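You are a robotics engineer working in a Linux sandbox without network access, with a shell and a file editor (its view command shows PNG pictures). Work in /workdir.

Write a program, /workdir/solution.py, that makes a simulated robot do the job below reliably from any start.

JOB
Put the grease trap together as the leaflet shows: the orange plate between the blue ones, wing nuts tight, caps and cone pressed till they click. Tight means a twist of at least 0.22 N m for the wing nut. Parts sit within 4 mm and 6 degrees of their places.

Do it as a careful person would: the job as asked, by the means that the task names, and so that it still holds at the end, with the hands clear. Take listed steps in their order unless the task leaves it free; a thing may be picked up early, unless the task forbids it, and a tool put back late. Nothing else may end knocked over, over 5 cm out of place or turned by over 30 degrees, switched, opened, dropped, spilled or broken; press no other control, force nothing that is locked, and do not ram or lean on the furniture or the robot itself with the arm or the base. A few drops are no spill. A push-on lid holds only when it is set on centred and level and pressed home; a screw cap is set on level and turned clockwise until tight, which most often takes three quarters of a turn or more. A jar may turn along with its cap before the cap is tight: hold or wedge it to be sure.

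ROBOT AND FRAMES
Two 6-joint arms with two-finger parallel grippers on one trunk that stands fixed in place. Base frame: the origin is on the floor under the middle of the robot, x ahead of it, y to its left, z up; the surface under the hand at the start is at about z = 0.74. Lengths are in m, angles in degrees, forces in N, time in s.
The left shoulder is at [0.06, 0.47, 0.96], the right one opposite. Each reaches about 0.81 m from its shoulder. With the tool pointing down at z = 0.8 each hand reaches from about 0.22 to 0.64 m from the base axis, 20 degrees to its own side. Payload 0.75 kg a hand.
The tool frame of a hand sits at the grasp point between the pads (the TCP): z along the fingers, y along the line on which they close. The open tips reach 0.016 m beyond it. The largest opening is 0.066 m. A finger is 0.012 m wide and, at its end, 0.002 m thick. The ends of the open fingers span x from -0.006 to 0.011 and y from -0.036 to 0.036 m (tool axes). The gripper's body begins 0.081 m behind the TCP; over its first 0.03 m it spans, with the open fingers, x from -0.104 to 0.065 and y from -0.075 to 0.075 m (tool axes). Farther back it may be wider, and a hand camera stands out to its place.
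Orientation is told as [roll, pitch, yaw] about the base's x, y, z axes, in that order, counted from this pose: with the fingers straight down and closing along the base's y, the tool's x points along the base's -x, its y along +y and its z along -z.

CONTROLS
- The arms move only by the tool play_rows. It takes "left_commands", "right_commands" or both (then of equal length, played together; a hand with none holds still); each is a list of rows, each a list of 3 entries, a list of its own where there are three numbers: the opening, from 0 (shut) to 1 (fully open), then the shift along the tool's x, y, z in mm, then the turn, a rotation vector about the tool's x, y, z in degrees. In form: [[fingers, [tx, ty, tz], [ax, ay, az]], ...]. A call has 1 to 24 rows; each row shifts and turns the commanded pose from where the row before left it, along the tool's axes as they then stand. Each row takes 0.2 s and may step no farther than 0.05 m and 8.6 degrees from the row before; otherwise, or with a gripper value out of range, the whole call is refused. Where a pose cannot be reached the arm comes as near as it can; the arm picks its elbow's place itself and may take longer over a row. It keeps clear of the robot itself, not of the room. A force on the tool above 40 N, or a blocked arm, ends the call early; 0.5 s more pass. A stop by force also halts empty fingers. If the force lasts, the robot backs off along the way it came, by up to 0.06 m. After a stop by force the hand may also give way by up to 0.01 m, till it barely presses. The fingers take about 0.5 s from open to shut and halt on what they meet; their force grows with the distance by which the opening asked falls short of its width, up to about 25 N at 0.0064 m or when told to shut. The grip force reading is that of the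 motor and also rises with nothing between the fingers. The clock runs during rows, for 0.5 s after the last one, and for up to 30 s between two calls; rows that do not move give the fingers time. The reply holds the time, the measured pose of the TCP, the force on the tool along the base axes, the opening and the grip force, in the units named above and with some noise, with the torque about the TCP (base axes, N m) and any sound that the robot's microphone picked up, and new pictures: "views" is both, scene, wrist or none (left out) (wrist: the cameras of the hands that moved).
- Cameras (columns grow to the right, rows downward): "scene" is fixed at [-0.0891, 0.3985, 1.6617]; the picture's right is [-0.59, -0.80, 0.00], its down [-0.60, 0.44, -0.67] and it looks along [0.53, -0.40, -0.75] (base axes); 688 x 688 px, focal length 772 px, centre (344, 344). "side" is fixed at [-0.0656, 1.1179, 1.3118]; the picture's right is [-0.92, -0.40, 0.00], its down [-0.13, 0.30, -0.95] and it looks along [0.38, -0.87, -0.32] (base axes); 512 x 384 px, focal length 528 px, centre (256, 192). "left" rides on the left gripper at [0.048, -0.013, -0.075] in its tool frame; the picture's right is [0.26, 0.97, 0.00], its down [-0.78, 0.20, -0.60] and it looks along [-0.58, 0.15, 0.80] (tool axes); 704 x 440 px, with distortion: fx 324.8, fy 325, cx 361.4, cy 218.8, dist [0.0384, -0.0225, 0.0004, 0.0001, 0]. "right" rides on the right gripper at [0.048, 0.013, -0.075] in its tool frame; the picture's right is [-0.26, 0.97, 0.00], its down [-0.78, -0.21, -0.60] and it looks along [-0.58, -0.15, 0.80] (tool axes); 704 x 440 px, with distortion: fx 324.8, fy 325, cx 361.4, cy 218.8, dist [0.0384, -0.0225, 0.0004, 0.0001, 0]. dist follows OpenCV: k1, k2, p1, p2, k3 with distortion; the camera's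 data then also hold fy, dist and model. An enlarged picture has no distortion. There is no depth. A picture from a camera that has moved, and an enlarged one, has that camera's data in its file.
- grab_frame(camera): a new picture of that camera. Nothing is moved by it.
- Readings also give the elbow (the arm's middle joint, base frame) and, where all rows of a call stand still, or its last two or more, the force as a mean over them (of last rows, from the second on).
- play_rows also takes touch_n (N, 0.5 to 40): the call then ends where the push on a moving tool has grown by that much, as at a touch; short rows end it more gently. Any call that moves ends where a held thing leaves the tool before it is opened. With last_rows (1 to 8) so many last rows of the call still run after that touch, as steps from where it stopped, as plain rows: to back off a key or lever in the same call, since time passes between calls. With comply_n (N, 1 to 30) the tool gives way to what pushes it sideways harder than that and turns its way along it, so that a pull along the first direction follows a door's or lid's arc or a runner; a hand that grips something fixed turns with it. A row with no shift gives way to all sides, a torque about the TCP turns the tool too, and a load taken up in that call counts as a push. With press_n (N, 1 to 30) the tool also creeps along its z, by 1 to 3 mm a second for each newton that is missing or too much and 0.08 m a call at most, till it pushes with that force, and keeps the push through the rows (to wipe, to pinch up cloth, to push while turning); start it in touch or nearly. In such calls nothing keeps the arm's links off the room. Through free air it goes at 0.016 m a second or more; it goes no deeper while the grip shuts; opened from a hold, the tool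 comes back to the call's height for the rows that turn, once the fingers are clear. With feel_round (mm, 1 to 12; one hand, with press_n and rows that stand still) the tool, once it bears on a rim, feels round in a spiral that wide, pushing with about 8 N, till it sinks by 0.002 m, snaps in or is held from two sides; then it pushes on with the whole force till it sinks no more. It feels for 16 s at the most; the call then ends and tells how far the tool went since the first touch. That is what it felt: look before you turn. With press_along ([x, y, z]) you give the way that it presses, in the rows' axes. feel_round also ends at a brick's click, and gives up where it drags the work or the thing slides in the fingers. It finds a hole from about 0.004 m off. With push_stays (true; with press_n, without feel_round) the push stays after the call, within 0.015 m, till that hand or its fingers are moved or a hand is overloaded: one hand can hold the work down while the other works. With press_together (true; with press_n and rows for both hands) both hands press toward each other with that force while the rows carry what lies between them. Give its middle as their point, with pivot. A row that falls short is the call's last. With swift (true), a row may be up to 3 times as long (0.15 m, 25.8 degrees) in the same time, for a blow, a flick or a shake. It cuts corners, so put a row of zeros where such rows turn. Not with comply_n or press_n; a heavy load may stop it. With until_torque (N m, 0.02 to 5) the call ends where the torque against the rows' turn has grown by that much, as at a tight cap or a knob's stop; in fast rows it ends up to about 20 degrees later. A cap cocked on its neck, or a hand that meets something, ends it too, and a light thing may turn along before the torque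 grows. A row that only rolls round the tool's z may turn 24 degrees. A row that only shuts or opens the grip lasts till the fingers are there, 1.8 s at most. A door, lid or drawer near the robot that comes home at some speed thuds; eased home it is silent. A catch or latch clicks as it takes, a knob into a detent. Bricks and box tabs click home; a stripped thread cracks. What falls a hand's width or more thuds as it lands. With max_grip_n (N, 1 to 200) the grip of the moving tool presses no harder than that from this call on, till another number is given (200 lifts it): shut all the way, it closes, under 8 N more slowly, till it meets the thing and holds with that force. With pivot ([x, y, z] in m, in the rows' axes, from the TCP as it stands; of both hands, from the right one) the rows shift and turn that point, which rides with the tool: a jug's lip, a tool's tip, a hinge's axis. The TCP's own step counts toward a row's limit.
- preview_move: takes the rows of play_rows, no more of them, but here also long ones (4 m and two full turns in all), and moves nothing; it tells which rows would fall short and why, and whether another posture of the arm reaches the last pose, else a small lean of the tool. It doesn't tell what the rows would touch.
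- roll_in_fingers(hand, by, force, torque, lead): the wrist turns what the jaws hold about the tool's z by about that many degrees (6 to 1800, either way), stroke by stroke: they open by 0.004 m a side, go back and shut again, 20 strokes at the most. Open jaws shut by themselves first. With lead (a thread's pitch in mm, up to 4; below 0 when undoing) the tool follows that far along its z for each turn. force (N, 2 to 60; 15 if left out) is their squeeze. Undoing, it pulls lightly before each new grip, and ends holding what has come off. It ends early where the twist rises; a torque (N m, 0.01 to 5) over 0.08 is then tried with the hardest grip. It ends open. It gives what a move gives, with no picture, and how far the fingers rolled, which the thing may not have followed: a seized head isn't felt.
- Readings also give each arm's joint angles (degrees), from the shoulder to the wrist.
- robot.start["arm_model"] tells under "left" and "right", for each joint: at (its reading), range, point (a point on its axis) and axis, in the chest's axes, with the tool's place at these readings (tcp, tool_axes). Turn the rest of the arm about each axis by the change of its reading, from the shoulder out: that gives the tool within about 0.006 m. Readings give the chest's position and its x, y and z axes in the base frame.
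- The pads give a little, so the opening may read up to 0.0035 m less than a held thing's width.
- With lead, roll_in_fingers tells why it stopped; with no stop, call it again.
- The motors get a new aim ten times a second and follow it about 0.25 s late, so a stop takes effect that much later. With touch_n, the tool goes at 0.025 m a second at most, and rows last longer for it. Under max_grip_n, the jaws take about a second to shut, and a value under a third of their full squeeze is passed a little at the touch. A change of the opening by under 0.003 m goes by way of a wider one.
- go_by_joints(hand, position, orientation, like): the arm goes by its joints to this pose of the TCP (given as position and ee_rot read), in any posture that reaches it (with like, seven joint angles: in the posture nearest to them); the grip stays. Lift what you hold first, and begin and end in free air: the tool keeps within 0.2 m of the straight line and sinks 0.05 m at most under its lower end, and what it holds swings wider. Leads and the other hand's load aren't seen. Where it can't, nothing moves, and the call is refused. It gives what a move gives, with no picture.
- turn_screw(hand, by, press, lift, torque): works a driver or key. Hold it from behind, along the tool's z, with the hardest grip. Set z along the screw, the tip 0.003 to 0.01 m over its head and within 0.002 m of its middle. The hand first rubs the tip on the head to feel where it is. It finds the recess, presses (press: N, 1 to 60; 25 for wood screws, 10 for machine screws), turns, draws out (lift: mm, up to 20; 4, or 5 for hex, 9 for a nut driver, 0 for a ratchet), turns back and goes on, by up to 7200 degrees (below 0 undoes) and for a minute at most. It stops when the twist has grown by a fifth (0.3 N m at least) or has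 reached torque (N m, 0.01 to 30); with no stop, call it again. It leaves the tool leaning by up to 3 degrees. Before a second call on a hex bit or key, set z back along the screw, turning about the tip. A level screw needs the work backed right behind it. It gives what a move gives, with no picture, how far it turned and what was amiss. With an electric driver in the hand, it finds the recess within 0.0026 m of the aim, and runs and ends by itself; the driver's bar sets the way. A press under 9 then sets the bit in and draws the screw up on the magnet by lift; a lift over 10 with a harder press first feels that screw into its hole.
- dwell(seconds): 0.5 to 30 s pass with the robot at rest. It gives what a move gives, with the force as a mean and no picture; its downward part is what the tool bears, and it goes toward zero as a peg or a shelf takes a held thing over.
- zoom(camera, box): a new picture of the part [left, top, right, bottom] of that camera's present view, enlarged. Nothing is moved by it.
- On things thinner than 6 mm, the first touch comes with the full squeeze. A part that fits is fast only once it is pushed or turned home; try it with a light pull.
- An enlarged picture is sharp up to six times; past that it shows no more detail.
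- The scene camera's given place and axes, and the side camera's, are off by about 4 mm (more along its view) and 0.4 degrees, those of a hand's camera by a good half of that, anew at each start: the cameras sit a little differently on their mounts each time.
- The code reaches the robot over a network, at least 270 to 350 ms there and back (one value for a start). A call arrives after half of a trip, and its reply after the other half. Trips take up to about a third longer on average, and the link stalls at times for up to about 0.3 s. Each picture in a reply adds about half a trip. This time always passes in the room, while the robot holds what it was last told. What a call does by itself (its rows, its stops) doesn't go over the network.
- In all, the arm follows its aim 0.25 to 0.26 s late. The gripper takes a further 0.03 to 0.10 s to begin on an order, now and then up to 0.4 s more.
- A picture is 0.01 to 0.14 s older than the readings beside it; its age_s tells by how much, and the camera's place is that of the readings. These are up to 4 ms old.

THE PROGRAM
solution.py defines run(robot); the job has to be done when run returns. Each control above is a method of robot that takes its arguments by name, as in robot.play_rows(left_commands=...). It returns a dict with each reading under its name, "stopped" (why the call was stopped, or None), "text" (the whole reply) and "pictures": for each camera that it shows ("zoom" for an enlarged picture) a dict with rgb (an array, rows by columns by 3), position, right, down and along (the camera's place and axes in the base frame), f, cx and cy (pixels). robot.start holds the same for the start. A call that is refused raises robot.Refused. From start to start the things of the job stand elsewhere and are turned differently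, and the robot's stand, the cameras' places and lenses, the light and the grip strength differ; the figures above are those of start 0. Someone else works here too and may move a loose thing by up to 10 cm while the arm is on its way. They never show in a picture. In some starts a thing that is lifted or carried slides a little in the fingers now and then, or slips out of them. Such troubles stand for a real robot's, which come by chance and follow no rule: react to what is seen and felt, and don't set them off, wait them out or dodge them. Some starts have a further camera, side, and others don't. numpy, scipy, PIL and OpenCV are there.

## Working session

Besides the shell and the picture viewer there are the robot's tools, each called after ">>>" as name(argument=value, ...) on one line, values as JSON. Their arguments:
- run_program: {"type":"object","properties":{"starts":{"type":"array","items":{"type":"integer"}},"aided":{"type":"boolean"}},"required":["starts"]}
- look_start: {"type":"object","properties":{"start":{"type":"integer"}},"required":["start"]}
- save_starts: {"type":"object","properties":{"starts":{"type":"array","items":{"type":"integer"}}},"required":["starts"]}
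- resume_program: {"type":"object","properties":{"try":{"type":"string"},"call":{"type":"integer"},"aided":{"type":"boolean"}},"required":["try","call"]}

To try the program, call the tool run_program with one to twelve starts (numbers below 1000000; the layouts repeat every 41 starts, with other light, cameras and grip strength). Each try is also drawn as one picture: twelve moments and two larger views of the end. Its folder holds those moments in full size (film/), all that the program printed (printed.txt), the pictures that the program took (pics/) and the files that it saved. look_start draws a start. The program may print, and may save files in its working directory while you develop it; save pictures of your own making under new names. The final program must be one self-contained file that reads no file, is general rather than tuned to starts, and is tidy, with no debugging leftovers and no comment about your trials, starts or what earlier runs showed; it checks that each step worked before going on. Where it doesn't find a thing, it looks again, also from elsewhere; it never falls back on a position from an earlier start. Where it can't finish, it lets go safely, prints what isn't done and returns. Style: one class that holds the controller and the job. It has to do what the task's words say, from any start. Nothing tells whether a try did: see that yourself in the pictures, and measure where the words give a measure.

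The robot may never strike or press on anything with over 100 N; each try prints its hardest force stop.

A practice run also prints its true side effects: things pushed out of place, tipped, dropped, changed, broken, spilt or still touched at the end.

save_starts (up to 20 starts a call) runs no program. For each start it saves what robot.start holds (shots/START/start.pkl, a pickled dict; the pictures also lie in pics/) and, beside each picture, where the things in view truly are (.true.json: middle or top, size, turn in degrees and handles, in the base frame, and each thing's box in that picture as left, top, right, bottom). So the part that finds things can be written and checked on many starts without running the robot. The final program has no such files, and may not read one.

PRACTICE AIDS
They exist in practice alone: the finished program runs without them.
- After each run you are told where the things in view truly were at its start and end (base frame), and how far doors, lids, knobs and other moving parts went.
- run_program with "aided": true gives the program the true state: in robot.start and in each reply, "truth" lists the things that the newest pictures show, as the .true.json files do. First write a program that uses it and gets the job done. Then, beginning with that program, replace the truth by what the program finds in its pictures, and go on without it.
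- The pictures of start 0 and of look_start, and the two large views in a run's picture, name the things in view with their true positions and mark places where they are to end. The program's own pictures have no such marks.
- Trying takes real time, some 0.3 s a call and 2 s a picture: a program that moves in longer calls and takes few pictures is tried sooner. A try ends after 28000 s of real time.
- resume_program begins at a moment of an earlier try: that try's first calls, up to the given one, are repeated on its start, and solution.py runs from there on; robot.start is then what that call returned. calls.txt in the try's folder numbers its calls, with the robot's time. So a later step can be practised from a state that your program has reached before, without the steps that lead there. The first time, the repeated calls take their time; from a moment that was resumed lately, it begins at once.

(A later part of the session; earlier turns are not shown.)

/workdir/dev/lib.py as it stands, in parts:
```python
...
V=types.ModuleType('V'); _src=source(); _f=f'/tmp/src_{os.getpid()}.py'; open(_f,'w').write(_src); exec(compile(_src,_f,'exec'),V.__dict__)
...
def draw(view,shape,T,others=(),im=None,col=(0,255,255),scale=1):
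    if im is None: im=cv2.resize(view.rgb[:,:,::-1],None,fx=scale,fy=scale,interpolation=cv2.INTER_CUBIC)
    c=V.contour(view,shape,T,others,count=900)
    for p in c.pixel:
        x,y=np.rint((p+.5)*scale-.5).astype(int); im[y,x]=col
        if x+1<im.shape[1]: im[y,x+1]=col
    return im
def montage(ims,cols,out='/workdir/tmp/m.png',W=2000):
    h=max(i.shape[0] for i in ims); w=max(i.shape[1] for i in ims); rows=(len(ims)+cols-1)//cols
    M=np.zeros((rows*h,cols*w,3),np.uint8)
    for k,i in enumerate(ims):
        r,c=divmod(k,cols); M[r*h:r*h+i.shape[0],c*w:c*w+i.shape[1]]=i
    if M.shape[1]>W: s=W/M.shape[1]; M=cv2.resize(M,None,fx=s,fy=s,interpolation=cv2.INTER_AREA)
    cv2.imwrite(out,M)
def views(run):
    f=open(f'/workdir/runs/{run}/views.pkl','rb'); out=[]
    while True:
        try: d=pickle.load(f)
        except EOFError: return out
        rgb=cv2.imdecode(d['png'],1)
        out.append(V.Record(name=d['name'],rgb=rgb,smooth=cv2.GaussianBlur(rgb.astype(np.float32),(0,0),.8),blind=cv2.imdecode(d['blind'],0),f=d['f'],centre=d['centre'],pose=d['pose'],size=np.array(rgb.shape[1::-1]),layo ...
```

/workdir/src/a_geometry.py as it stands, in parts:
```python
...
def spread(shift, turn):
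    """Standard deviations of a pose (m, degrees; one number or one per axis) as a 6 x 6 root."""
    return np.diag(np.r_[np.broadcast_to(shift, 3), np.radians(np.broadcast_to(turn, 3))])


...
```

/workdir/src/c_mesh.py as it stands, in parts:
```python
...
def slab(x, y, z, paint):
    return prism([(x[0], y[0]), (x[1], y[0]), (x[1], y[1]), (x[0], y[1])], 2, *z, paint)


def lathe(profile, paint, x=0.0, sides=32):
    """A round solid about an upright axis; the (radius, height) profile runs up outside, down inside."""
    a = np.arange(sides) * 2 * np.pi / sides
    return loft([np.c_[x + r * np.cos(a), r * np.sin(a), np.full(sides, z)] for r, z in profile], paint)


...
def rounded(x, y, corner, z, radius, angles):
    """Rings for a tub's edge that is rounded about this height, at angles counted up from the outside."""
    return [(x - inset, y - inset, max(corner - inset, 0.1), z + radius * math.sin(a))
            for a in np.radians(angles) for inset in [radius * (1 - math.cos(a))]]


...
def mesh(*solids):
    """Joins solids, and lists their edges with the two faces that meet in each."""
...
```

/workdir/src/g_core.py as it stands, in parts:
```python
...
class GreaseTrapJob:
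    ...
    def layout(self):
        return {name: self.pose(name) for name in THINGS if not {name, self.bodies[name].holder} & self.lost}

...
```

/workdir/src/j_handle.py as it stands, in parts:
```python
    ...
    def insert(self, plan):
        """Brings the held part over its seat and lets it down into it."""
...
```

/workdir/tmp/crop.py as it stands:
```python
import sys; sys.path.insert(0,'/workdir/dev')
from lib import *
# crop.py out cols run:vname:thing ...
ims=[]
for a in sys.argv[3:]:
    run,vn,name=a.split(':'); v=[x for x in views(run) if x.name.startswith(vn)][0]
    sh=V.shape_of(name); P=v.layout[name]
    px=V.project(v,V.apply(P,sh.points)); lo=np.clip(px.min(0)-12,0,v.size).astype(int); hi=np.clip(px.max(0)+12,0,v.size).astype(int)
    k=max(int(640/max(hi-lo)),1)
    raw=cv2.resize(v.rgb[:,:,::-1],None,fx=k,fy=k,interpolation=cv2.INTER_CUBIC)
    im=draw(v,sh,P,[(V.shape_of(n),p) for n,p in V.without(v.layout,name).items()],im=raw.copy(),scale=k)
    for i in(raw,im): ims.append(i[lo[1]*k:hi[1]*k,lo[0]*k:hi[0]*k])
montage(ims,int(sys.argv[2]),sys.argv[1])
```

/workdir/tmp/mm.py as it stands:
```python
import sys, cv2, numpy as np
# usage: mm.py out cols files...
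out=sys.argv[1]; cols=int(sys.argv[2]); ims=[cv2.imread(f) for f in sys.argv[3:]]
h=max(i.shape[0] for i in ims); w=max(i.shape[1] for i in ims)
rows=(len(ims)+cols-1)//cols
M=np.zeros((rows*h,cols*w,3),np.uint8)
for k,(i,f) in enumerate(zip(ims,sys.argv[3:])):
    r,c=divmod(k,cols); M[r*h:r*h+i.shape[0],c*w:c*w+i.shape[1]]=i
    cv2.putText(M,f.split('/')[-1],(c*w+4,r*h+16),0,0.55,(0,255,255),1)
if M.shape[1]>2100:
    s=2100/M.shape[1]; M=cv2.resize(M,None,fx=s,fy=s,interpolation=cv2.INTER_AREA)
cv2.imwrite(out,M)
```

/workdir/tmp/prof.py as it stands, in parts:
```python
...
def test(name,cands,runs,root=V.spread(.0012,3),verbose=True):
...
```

```bash
cd /workdir && cut -c1-250 runs/026_start1/log.txt; python tmp/mm.py tmp/m.png 3 runs/026_start1/v08[6-9]*.jpg runs/026_start1/v090*.jpg runs/026_start1/v09[2-8]*.jpg
```

```text
[446 t940 r0] TAKE lid right tilt 20 cost 1.0
[448 t951 r7]  drive r 33 to [ 0.48 -0.5   0.83] miss [1.82 0.21 4.83] [ 0.1 -0.6  0.1] F [ 0.3 -0.4  2.6] op 65.6 {'rest': 2}
[449 t951 r9] picture v085_right.jpg
[449 t951 r9]    lid        ok  m0.67 n407 s9 step [-1.52 -2.31 -1.22] [-0.78 -0.31  0.16] | est-true [ 8.73 -5.29  0.43] yaw -0 lean 0.0/0
[450 t954 r11]  drive r  4 to [ 0.48 -0.5   0.8 ] miss [0.7  0.14 0.92] [-0.3 -0.2  0. ] F [0.9 0.3 3.5] op 27.6 
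[451 t956 r12]  drive r  4 to [ 0.48 -0.5   0.77] miss [-2.74  0.56 -2.11] [-0.2  0.5  0.1] F [-3.3 -0.9  2.9] op 27.6 
[452 t957 r13]  drive r  1 to [ 0.48 -0.5   0.77] miss [-0.6   1.69 -0.71] [0.3 0.1 0.1] F [-0.3 -0.7 -5.1] op 27.6 
[453 t958 r14]  drive r  1 to [ 0.48 -0.5   0.77] miss [-0.01  0.21 -0.32] [ 0.3  0.  -0. ] F [-0.6  0.3 -4. ] op 27.6 
[454 t960 r15]  opening 0 [16.0]
[455 t962 r17]  drive r  4 to [ 0.48 -0.5   0.8 ] miss [-0.5   0.08 -1.74] [ 0.2 -0.3 -0.7] F [ 1.8  0.  -9.1] op 16.0 {'rest': 2}
[456 t962 r18] picture v086_right.jpg
[456 t962 r19]    lid        ok  m0.69 n306 s7 step [-0.23  2.19  2.69] [ 0.29  0.38 -0.1 ] | est-true [ 8.81 -4.08  2.71] yaw -0 lean 0.4/0
[456 t962 r19] INSERT lid
[459 t976 r31]  drive r 39 to [0.39 0.02 0.92] miss [ 0.46 -2.78 -5.59] [-1.2 -0.   0.3] F [0.6 1.6 0.4] op 16.0 {'rest': 2}
[460 t976 r33] picture v087_right.jpg
[460 t976 r33]    rack       ok  m0.83 n201 s4 step [-1.47 -1.7  -1.05] [-0.16 -0.16 -0.09] | est-true [11.93 -2.79  0.19] yaw -0 lean 0.1/0
[460 t976 r33]    lid        ok  m0.65 n307 s1 step [ 0.18  0.09 -0.17] [ 0.01 -0.27  0.05] | est-true [10.64 -5.87  2.83] yaw 0 lean 1.1/1
[461 t978 r35]  drive r  1 to [0.39 0.02 0.91] miss [ 0.64 -1.02 -5.29] [-0.5  0.2 -0.2] F [10.6 14.5 -3.6] op 16.0 
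[462 t979 r36]  drive r  1 to [0.39 0.02 0.91] miss [ 0.03 -0.52  0.18] [-0.1 -0.1 -0.1] F [ 2.6  4.  -6. ] op 16.0 
[463 t979 r38] picture v088_scene.jpg
[463 t979 r38]    tank       ok  m0.71 n184 s15 step [ 0.   -1.44 -0.14] [-0.06 -0.31 -0.25] | est-true [ 8.79 -6.56  0.47] yaw -0 lean 0.0/0
[463 t979 r39]    lid        ok  m0.71 n681 s20 step [-1.76  1.37 -3.11] [ 0.28  0.18 -0.27] | est-true [ 9.39 -6.01 -0.26] yaw 0 lean 0.2/0
[464 t979 r41] picture v089_right.jpg
[464 t979 r41]    lid        ok  m0.69 n306 s1 step [ 0.13 -0.05  0.03] [ 0.01 -0.15  0.01] | est-true [ 8.91 -5.09 -0.42] yaw 0 lean 0.2/0
[465 t983 r43]  drive r  1 to [0.39 0.02 0.91] miss [-0.96  0.46  0.49] [ 0.  -0.1  0.3] F [ 6.4 10.3 -4.8] op 16.0 
[466 t984 r44]  drive r  1 to [0.39 0.02 0.91] miss [-0.2  -0.33  0.41] [ 0.1  0.2 -0.3] F [-0.3 -0.5 -0.9] op 16.0 
[467 t985 r46]  drive r  1 to [0.39 0.02 0.91] miss [ 0.09 -0.45  0.33] [ 0.   0.1 -0. ] F [-5.1 -7.  -2.4] op 16.0 
[468 t986 r47]  drive r  1 to [0.39 0.02 0.9 ] miss [ 0.25 -0.72 -0.68] [ 0.1 -0.1 -0.2] F [1.5 2.  0.7] op 16.0 {'free': False}
[469 t988 r48]  drive r  1 to [0.39 0.02 0.9 ] miss [ 0.46 -0.48  1.23] [-0.2  0.1 -0. ] F [ -7.8 -11.   -3. ] op 16.0 {'free': False}
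[470 t989 r49]  drive r  1 to [0.39 0.02 0.9 ] miss [ 0.73 -0.36  0.04] [-0.1 -0.1 -0.3] F [ 2.8  3.1 -0.2] op 16.0 {'free': False}
[471 t990 r50]  drive r  1 to [0.39 0.02 0.89] miss [1.2  0.08 2.12] [ 0.2 -0.4 -0.1] F [1.1 1.1 1.4] op 16.0 {'free': False}
[472 t992 r51]  drive r  1 to [0.39 0.02 0.89] miss [1.19 0.27 2.46] [ 0.1 -0.3 -0.1] F [1.3 1.7 1. ] op 16.0 {'free': False}
[473 t993 r53]  drive r  1 to [0.39 0.02 0.89] miss [0.99 0.17 2.5 ] [ 0.1 -0.3 -0.2] F [0.3 0.7 0.6] op 16.0 {'free': False}
[474 t994 r54]  drive r  1 to [0.39 0.02 0.89] miss [ 0.84 -0.11  1.81] [ 0.2 -0.3 -0.1] F [1.5 0.6 1.7] op 16.0 {'free': False}
[475 t996 r55]  drive r  1 to [0.39 0.02 0.89] miss [ 0.53 -0.54  1.55] [ 0.  -0.2 -0. ] F [-1.9 -1.9  0.2] op 16.0 {'free': False}
[476 t997 r56]  drive r  1 to [0.39 0.02 0.88] miss [1.2  0.38 2.82] [ 0.2 -0.4  0. ] F [ 1.7 -0.1  2.1] op 16.0 {'free': False}
[477 t998 r58]  drive r  1 to [0.39 0.02 0.88] miss [1.18 0.7  5.3 ] [ 0.4 -0.4  0. ] F [1.3 1.6 6.7] op 16.0 {'free': False}
[477 t998 r58] RESTS 0.000561167506143434
[478 t1000 r60]  drive r  1 to [0.39 0.02 0.89] miss [-0.09 -0.32  0.21] [-0.1  0.1  0. ] F [-2.2 -2.6 -4.1] op 16.0 {'free': False}
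[479 t1001 r61]  opening 21.8 [21.8]
[480 t1003 r63]  drive r  7 to [0.39 0.02 0.92] miss [1.69 0.99 6.21] [ 0.3 -0.5 -0.1] F [ 1.  0. -5.] op 21.8 
[481 t1005 r64]  drive r  2 to [0.39 0.02 0.94] miss [-0.62 -0.56  2.02] [ 0.  -0.2 -0.1] F [-0.2 -0.6 -4.5] op 66.2 {'rest': 2}
[482 t1005 r66] picture v090_right.jpg
[482 t1005 r66]    rack       ok  m0.81 n310 s2 step [-1.26 -0.65 -0.66] [ 0.02 -0.01 -0.05] | est-true [11.52 -4.2   0.18] yaw -0 lean 0.1/0
[482 t1005 r66]    lid        ok  m0.73 n312 s4 step [0.76 1.5  0.89] [ 0.06 -0.23 -0.74] | est-true [ 8.61 -5.41 -0.14] yaw -1 lean 0.3/0
[483 t1008 r68] CHECKPOINT lid
[483 t1008 r68] TAKE nut in left tilt 0 cost 1.6
[485 t1015 r73]  drive r 25 to [ 0.25 -0.54  0.96] miss [-0.09  0.79  3.67] [-0.6 -1.1  0.3] F [ 5.5 -2.   1. ] op 66.2 {'rest': 2}
[487 t1024 r79]  drive l 29 to [0.43 0.44 0.81] miss [1.04 1.54 2.67] [-0.2  0.2  0.3] F [-5.7  0.6  2.9] op 65.7 {'rest': 2}
[488 t1024 r80] picture v091_left.jpg
[488 t1024 r81]    tank       ok  m0.90 n72 s2 step [-0.89 -1.32  3.75] [-0.21  0.07  0.1 ] | est-true [ 8.94 -5.75  0.5 ] yaw -0 lean 0.0/0
[488 t1024 r81]    rack       ok  m0.76 n318 s11 step [-1.65 -0.08 -3.95] [-0.01  0.47 -0.  ] | est-true [11.52 -3.89  0.12] yaw -0 lean 0.1/0
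[488 t1024 r81]    nut in     ok  m0.80 n173 s7 step [ 3.46  3.17 -0.65] [-0.05  0.15 -9.1 ] | est-true [11.22 -1.54 -0.19] yaw 0 lean 0.1/0
[489 t1027 r82]  drive l  4 to [0.43 0.45 0.79] miss [ 0.4  -0.27 -0.12] [-0.2  0.1 -0.2] F [ 0.4 -0.3  2.5] op 32.8 
[490 t1029 r83]  drive l  3 to [0.43 0.45 0.76] miss [2.95 0.69 1.23] [ 0.  -0.4 -0.2] F [ 0.9 -0.3  4.2] op 32.8 
[491 t1030 r84]  drive l  1 to [0.43 0.45 0.76] miss [-0.15 -0.39  0.06] [-0.3 -0.1  0.3] F [ 3.2  0.5 -0.1] op 32.8 
[492 t1032 r86]  opening 0 [18.0]
[493 t1034 r88]  drive l  5 to [0.43 0.45 0.79] miss [-1.14  0.58 -2.77] [0.1 0.3 0. ] F [-0.4  0.5 -7.1] op 18.0 {'rest': 2}
[494 t1034 r90] picture v092_left.jpg
[494 t1034 r90]    tank       ok  m0.90 n46 s2 step [-1.39  0.28 -2.64] [ 0.23 -0.09 -0.15] | est-true [ 9.11 -6.31  0.66] yaw -1 lean 0.0/0
[494 t1034 r90]    nut in     ok  m0.84 n188 s1 step [0.18 1.   0.29] [ 0.52 -0.51 -0.17] | est-true [10.59 -3.54  0.71] yaw 0 lean 0.5/0
[496 t1043 r98]  drive l 27 to [0.39 0.17 0.91] miss [-0.59  2.93  0.86] [ 0.2 -0.6 -0.1] F [-6.6  5.9 -0.2] op 18.0 {'rest': 2}
[497 t1043 r100] picture v093_left.jpg
[497 t1043 r100]    lid        ok  m0.71 n169 s7 step [1.3  1.05 0.09] [ 0.2  -0.65  0.71] | est-true [ 8.53 -5.73  0.03] yaw -1 lean 0.5/0
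[497 t1043 r101]    nut in     ok  m0.66 n191 s1 step [ 0.   -0.11 -0.24] [-0.06 -0.16 -0.02] | est-true [11.15 -5.2   1.01] yaw 0 lean 0.4/0
[498 t1045 r103]  drive l  1 to [0.39 0.17 0.91] miss [-0.36  0.2   0.08] [-0.1  0.2  0.4] F [-2.3  2.   1.8] op 18.0 
[499 t1045 r105] picture v094_left.jpg
[499 t1045 r105]    lid        ok  m0.72 n160 s1 step [ 0.19  0.18 -0.08] [ 0.16 -0.08  0.19] | est-true [ 8.53 -5.76  0.02] yaw -1 lean 0.5/0
[499 t1045 r105]    nut in     ok  m0.66 n191 s1 step [-0.05  0.1   0.06] [ 0.05 -0.06 -0.17] | est-true [10.89 -4.93  0.69] yaw 0 lean 0.2/0
[500 t1045 r108] picture v095_scene.jpg
[500 t1045 r108]    lid        ok  m0.92 n67 s11 step [0.33 0.27 0.11] [-0.28  0.29  0.48] | est-true [ 8.87 -5.54  0.13] yaw -0 lean 0.2/0
[501 t1048 r109]  drive l  1 to [0.39 0.17 0.91] miss [ 0.64  0.95 -0.69] [0.2 0.1 0.2] F [ 6.  -4.9 -3. ] op 18.0 
[502 t1049 r111]  drive l  1 to [0.39 0.17 0.9 ] miss [0.35 0.25 1.78] [-0.  -0.  -0.1] F [-0.3  0.4  2.4] op 18.0 
[503 t1050 r112]  drive l  1 to [0.39 0.17 0.9 ] miss [-0.04 -0.74  1.16] [-0.1 -0.1 -0.1] F [0.1 1.6 3. ] op 18.0 
[504 t1052 r114]  drive l  1 to [0.39 0.17 0.9 ] miss [-0.35 -0.34  0.28] [-0.  -0.1 -0.1] F [-1.9  1.2  1.8] op 18.0 
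[505 t1053 r115] CHECKPOINT over stud
[506 t1059 r123]   !! play_rows stopped in row 4 (left hand): it sank and bears again, or is held from two sides; the commanded pose is now the measured one {'the left tool went since the first touch': [-0.0012, 0.0026, -0.0056]}
[506 t1059 r123] PRESS [-0.97  1.75  8.32] [-0.9   2.    0.2  -0.1  -0.33 -0.01]
[507 t1059 r125] picture v096_left.jpg
[507 t1059 r125]    lid        ok  m0.72 n119 s2 step [-0.02  0.22  0.56] [0.02 0.11 0.11] | est-true [ 8.86 -5.52  0.15] yaw -0 lean 0.2/0
[507 t1059 r125]    nut in     ok  m0.59 n185 s12 step [ 0.12 -0.   -0.02] [ 0.05  0.08 -0.48] | est-true [10.09 -5.36  0.23] yaw 1 lean 0.7/0
[508 t1059 r129] picture v097_scene.jpg
[508 t1059 r129]    tank       BAD m0.54 n12 s3 step [-0.27 -0.86 -0.01] [-0.08  0.01 -0.03] | est-true [ 9.32 -6.16  0.71] yaw -1 lean 0.0/0
[508 t1059 r129]    lid        ok  m0.89 n44 s2 step [ 0.    0.08 -0.05] [-0.05  0.1   0.13] | est-true [ 8.87 -5.5   0.13] yaw -0 lean 0.2/0
```

View /workdir/tmp/m.png

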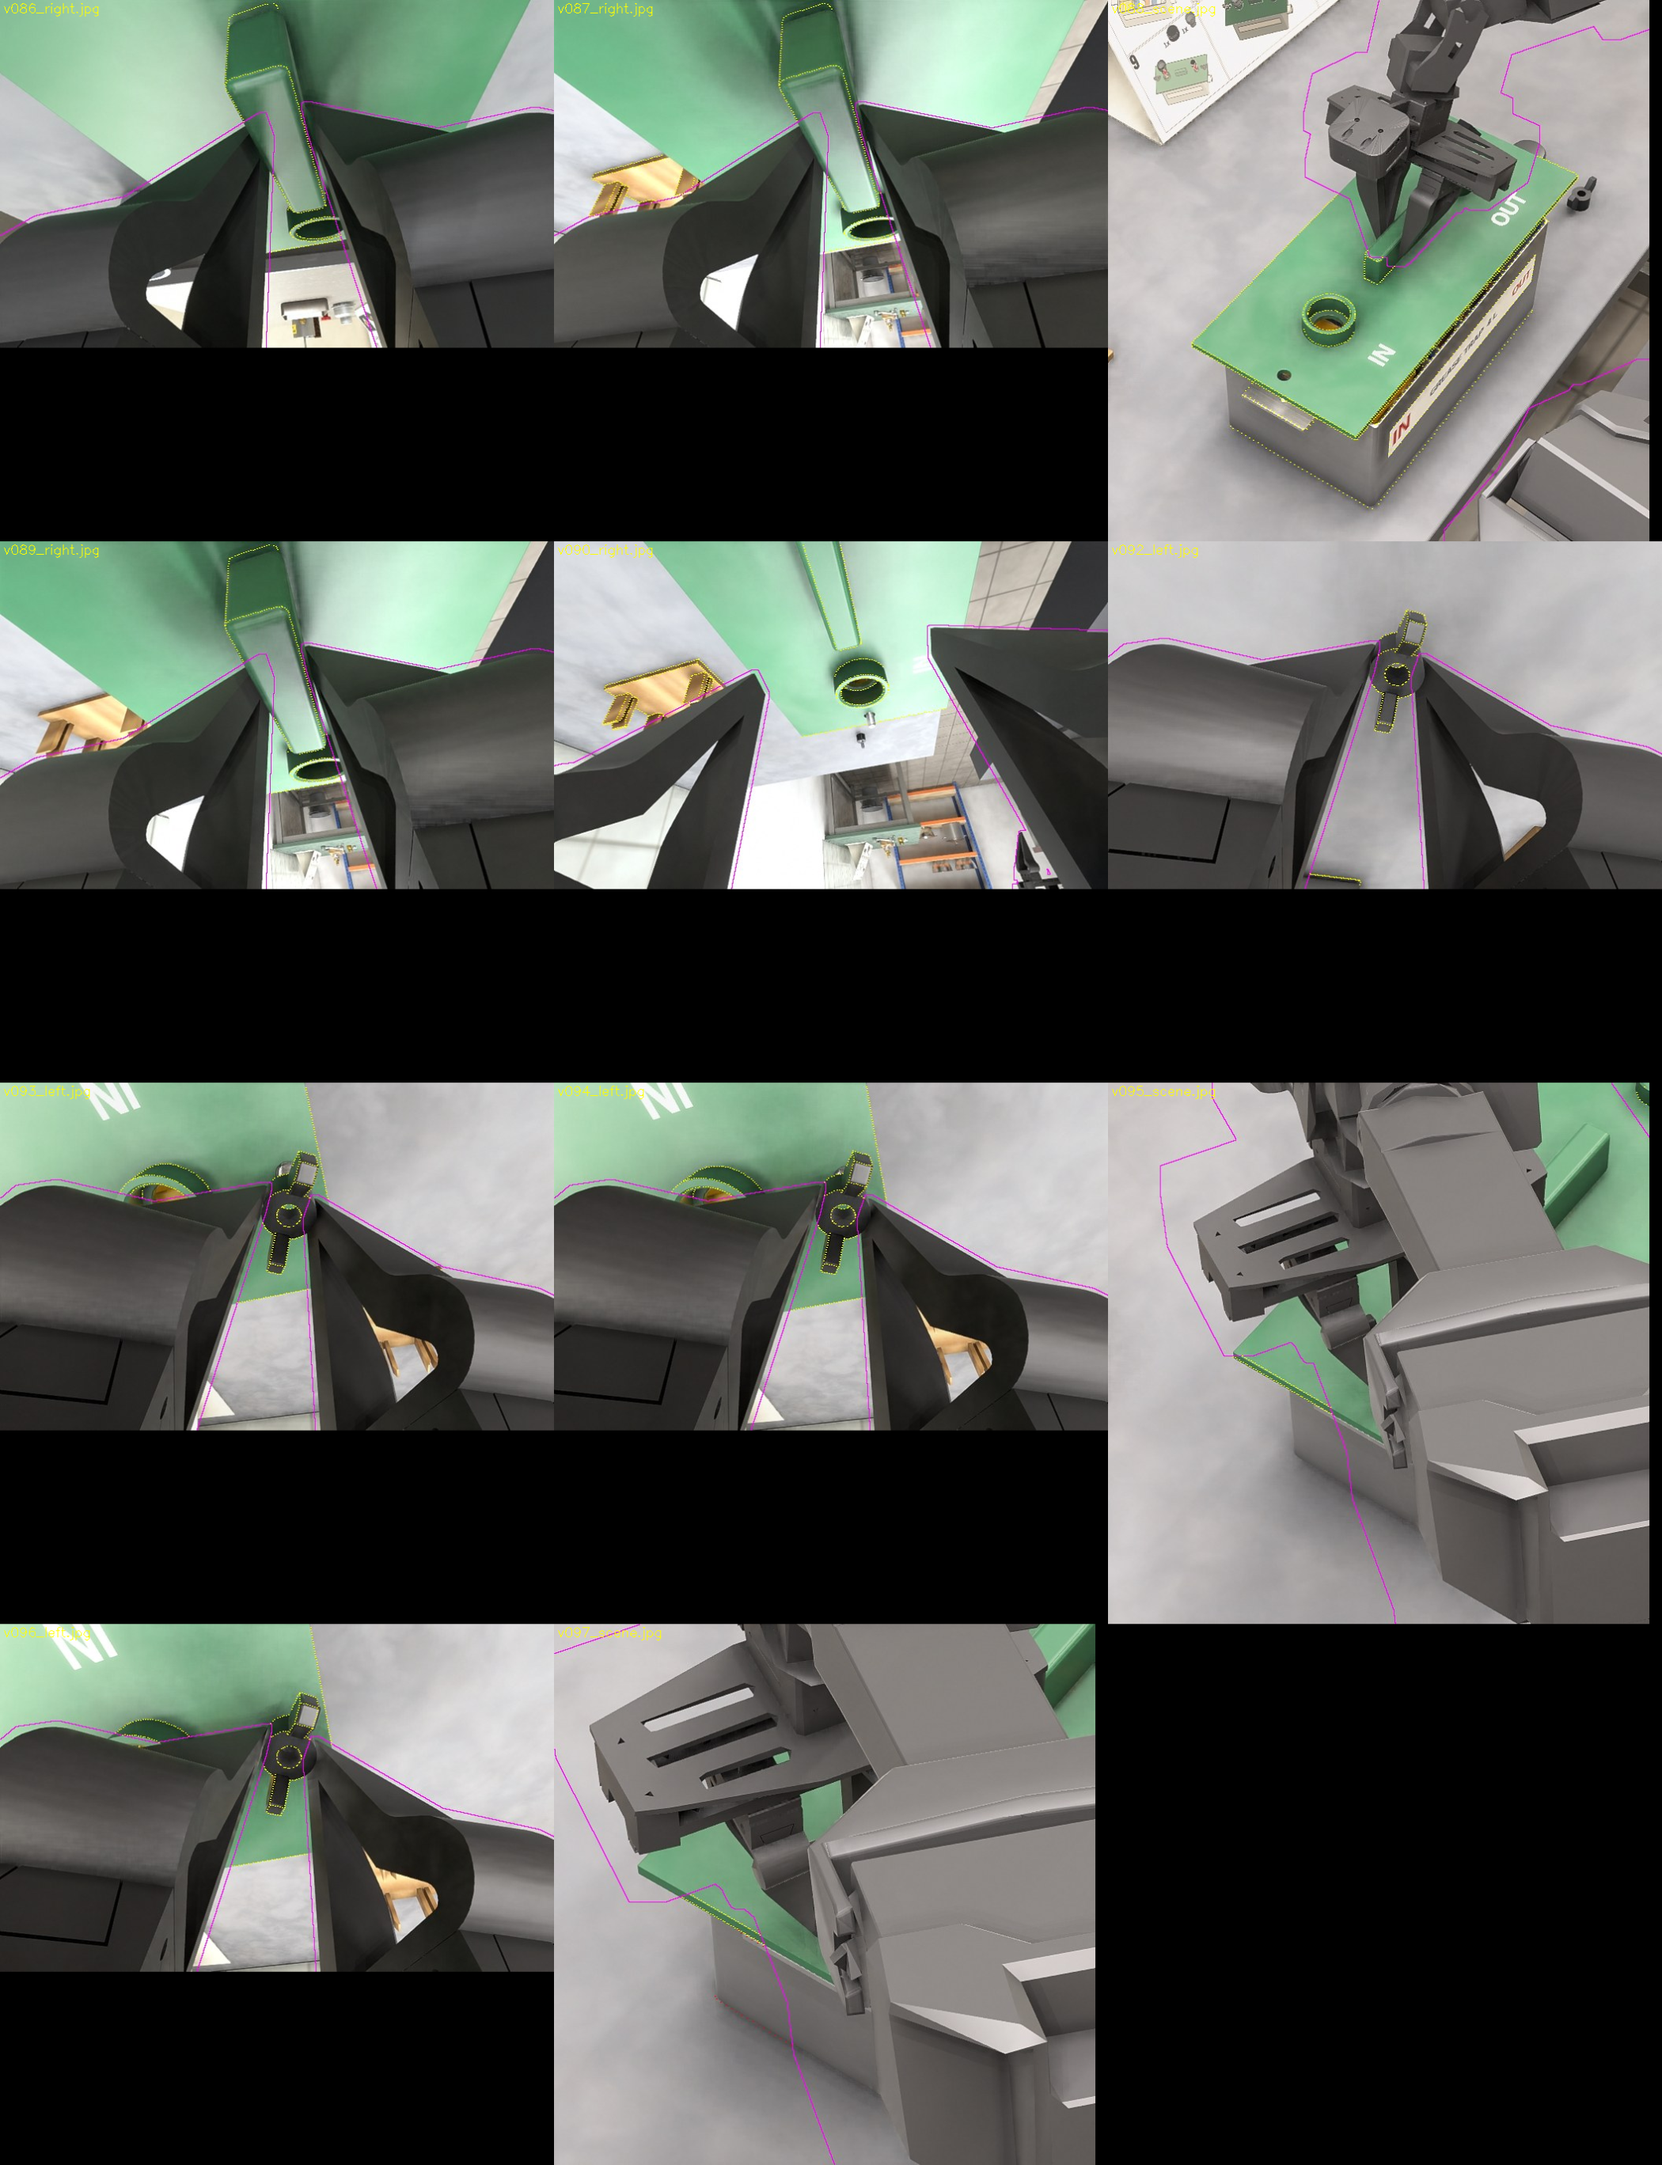

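```bash
cd /workdir && cat > tmp/prof3.py <<'E'
import sys; sys.path.insert(0,'/workdir/tmp')
from prof import *
def lid(x,y,h,r,L=4.8,ci=(20.2,20)):
    return V.mesh(V.slab((-168, 168), (-77, 77), (0, L), V.GREEN),
                V.tub([(x,y,r,L)]+V.rounded(x,y,r,h-r,r,(0,30,60,90)), V.GREEN),
                V.lathe([(13.2, L), (13.2, 16.2), (8.5, 16.2), (8.5, L + 0.1)], V.GREEN, V.SOCKET),
                V.lathe([(ci[0], L), ci, (16.5, ci[1]), (16.5, L + 0.1)], V.GREEN, V.INLET))
import prof
old=prof.allviews
prof.allviews=lambda n,r:[x for x in old(n,r) if x[1].name[:4] in('v085','v086','v087','v088','v089','v090','v093','v096')]
c={'old':V.SHAPES['lid']}|{str(a):lid(*a) for a in((35,8,33,2),(35,8,33,3),(35,8,33,1.5),(35,7.5,33,2),(35,8.5,33,2),(35,8,32,2),(36,8,33,2),(35,7,33,2))}
test('lid',c,['026_start1'],root=V.spread(.002,1))
E
OMP_NUM_THREADS=1 python tmp/prof3.py; python tmp/crop.py tmp/m.png 2 026_start1:v086:lid; python - <<'E'
import sys; sys.path.insert(0,'/workdir/dev')
from lib import *
v=[x for x in views('026_start1') if x.name.startswith('v086')][0]
P=v.layout['lid']; im=draw(v,V.SHAPES['lid'],P,scale=3); raw=cv2.resize(v.rgb[:,:,::-1],None,fx=3,fy=3,interpolation=cv2.INTER_CUBIC)
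montage([raw[:1000,750:1450],im[:1000,750:1450]],2)
E
```

```text
old 8 match 0.712 lean 0.50 shift 1.17
     026v085_r:0.66/0.2 026v086_r:0.68/0.5 026v087_r:0.71/0.8 026v088_s:0.72/0.2 026v089_r:0.75/0.7 026v090_r:0.73/0.4 026v093_l:0.71/0.8 026v096_l:0.73/0.2
(35, 8, 33, 2) 8 match 0.712 lean 0.40 shift 1.85
     026v085_r:0.72/0.3 026v086_r:0.75/0.2 026v087_r:0.65/0.4 026v088_s:0.71/0.2 026v089_r:0.74/0.8 026v090_r:0.70/0.3 026v093_l:0.70/0.8 026v096_l:0.73/0.2
(35, 8, 33, 3) 8 match 0.725 lean 0.38 shift 1.81
     026v085_r:0.72/0.3 026v086_r:0.75/0.0 026v087_r:0.70/0.8 026v088_s:0.71/0.2 026v089_r:0.77/0.6 026v090_r:0.71/0.2 026v093_l:0.70/0.8 026v096_l:0.73/0.2
(35, 8, 33, 1.5) 8 match 0.707 lean 0.43 shift 2.16
     026v085_r:0.70/0.4 026v086_r:0.72/0.4 026v087_r:0.69/0.3 026v088_s:0.71/0.2 026v089_r:0.74/0.9 026v090_r:0.69/0.3 026v093_l:0.70/0.8 026v096_l:0.71/0.2
(35, 7.5, 33, 2) 8 match 0.715 lean 0.52 shift 1.85
     026v085_r:0.71/0.3 026v086_r:0.74/0.3 026v087_r:0.66/0.9 026v088_s:0.71/0.2 026v089_r:0.75/0.8 026v090_r:0.69/0.6 026v093_l:0.71/0.8 026v096_l:0.73/0.2
(35, 8.5, 33, 2) 8 match 0.710 lean 0.49 shift 2.17
     026v085_r:0.71/0.4 026v086_r:0.72/0.2 026v087_r:0.69/1.0 026v088_s:0.70/0.2 026v089_r:0.72/0.7 026v090_r:0.69/0.4 026v093_l:0.71/0.9 026v096_l:0.74/0.2
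(35, 8, 32, 2) 8 match 0.730 lean 0.44 shift 1.66
     026v085_r:0.73/0.3 026v086_r:0.74/0.3 026v087_r:0.73/1.2 026v088_s:0.71/0.2 026v089_r:0.76/0.3 026v090_r:0.71/0.1 026v093_l:0.71/0.9 026v096_l:0.73/0.2
(36, 8, 33, 2) 8 match 0.708 lean 0.49 shift 2.86
     026v085_r:0.71/0.4 026v086_r:0.71/0.5 026v087_r:0.70/0.2 026v088_s:0.70/0.2 026v089_r:0.73/1.4 026v090_r:0.69/0.2 026v093_l:0.71/0.8 026v096_l:0.73/0.2
(35, 7, 33, 2) 8 match 0.706 lean 0.38 shift 1.81
     026v085_r:0.65/0.1 026v086_r:0.73/0.2 026v087_r:0.67/0.3 026v088_s:0.72/0.2 026v089_r:0.74/0.7 026v090_r:0.70/0.5 026v093_l:0.71/0.8 026v096_l:0.72/0.2
```

View /workdir/tmp/m.png

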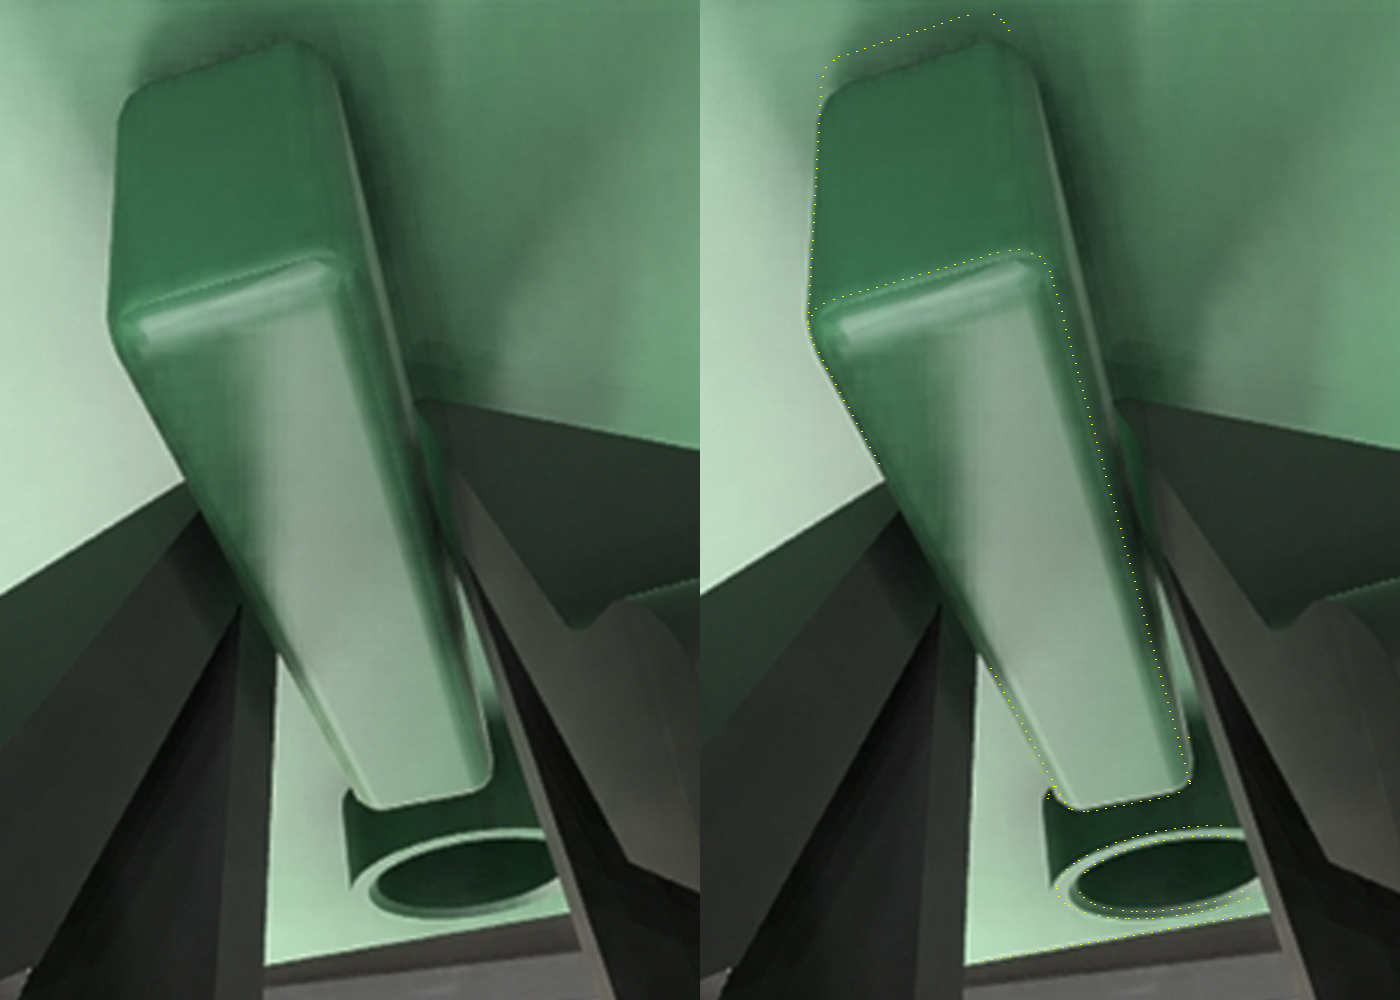

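```bash
cd /workdir; wc -l src/*.py dev/*.py
```

```text
    19 src/0_head.py
   101 src/a_geometry.py
    99 src/b_arm.py
    86 src/c_mesh.py
    75 src/d_parts.py
   210 src/e_vision.py
   150 src/e_where.py
   361 src/f_plan.py
   254 src/g_core.py
    95 src/h_look.py
    91 src/i_find.py
   166 src/j_handle.py
    47 src/k_job.py
    36 dev/bundle.py
    79 dev/devjob.py
    28 dev/kin.py
    59 dev/lab.py
    36 dev/lib.py
    53 dev/shapes.py
    15 dev/sol_main.py
    19 dev/tour.py
  2079 total
```

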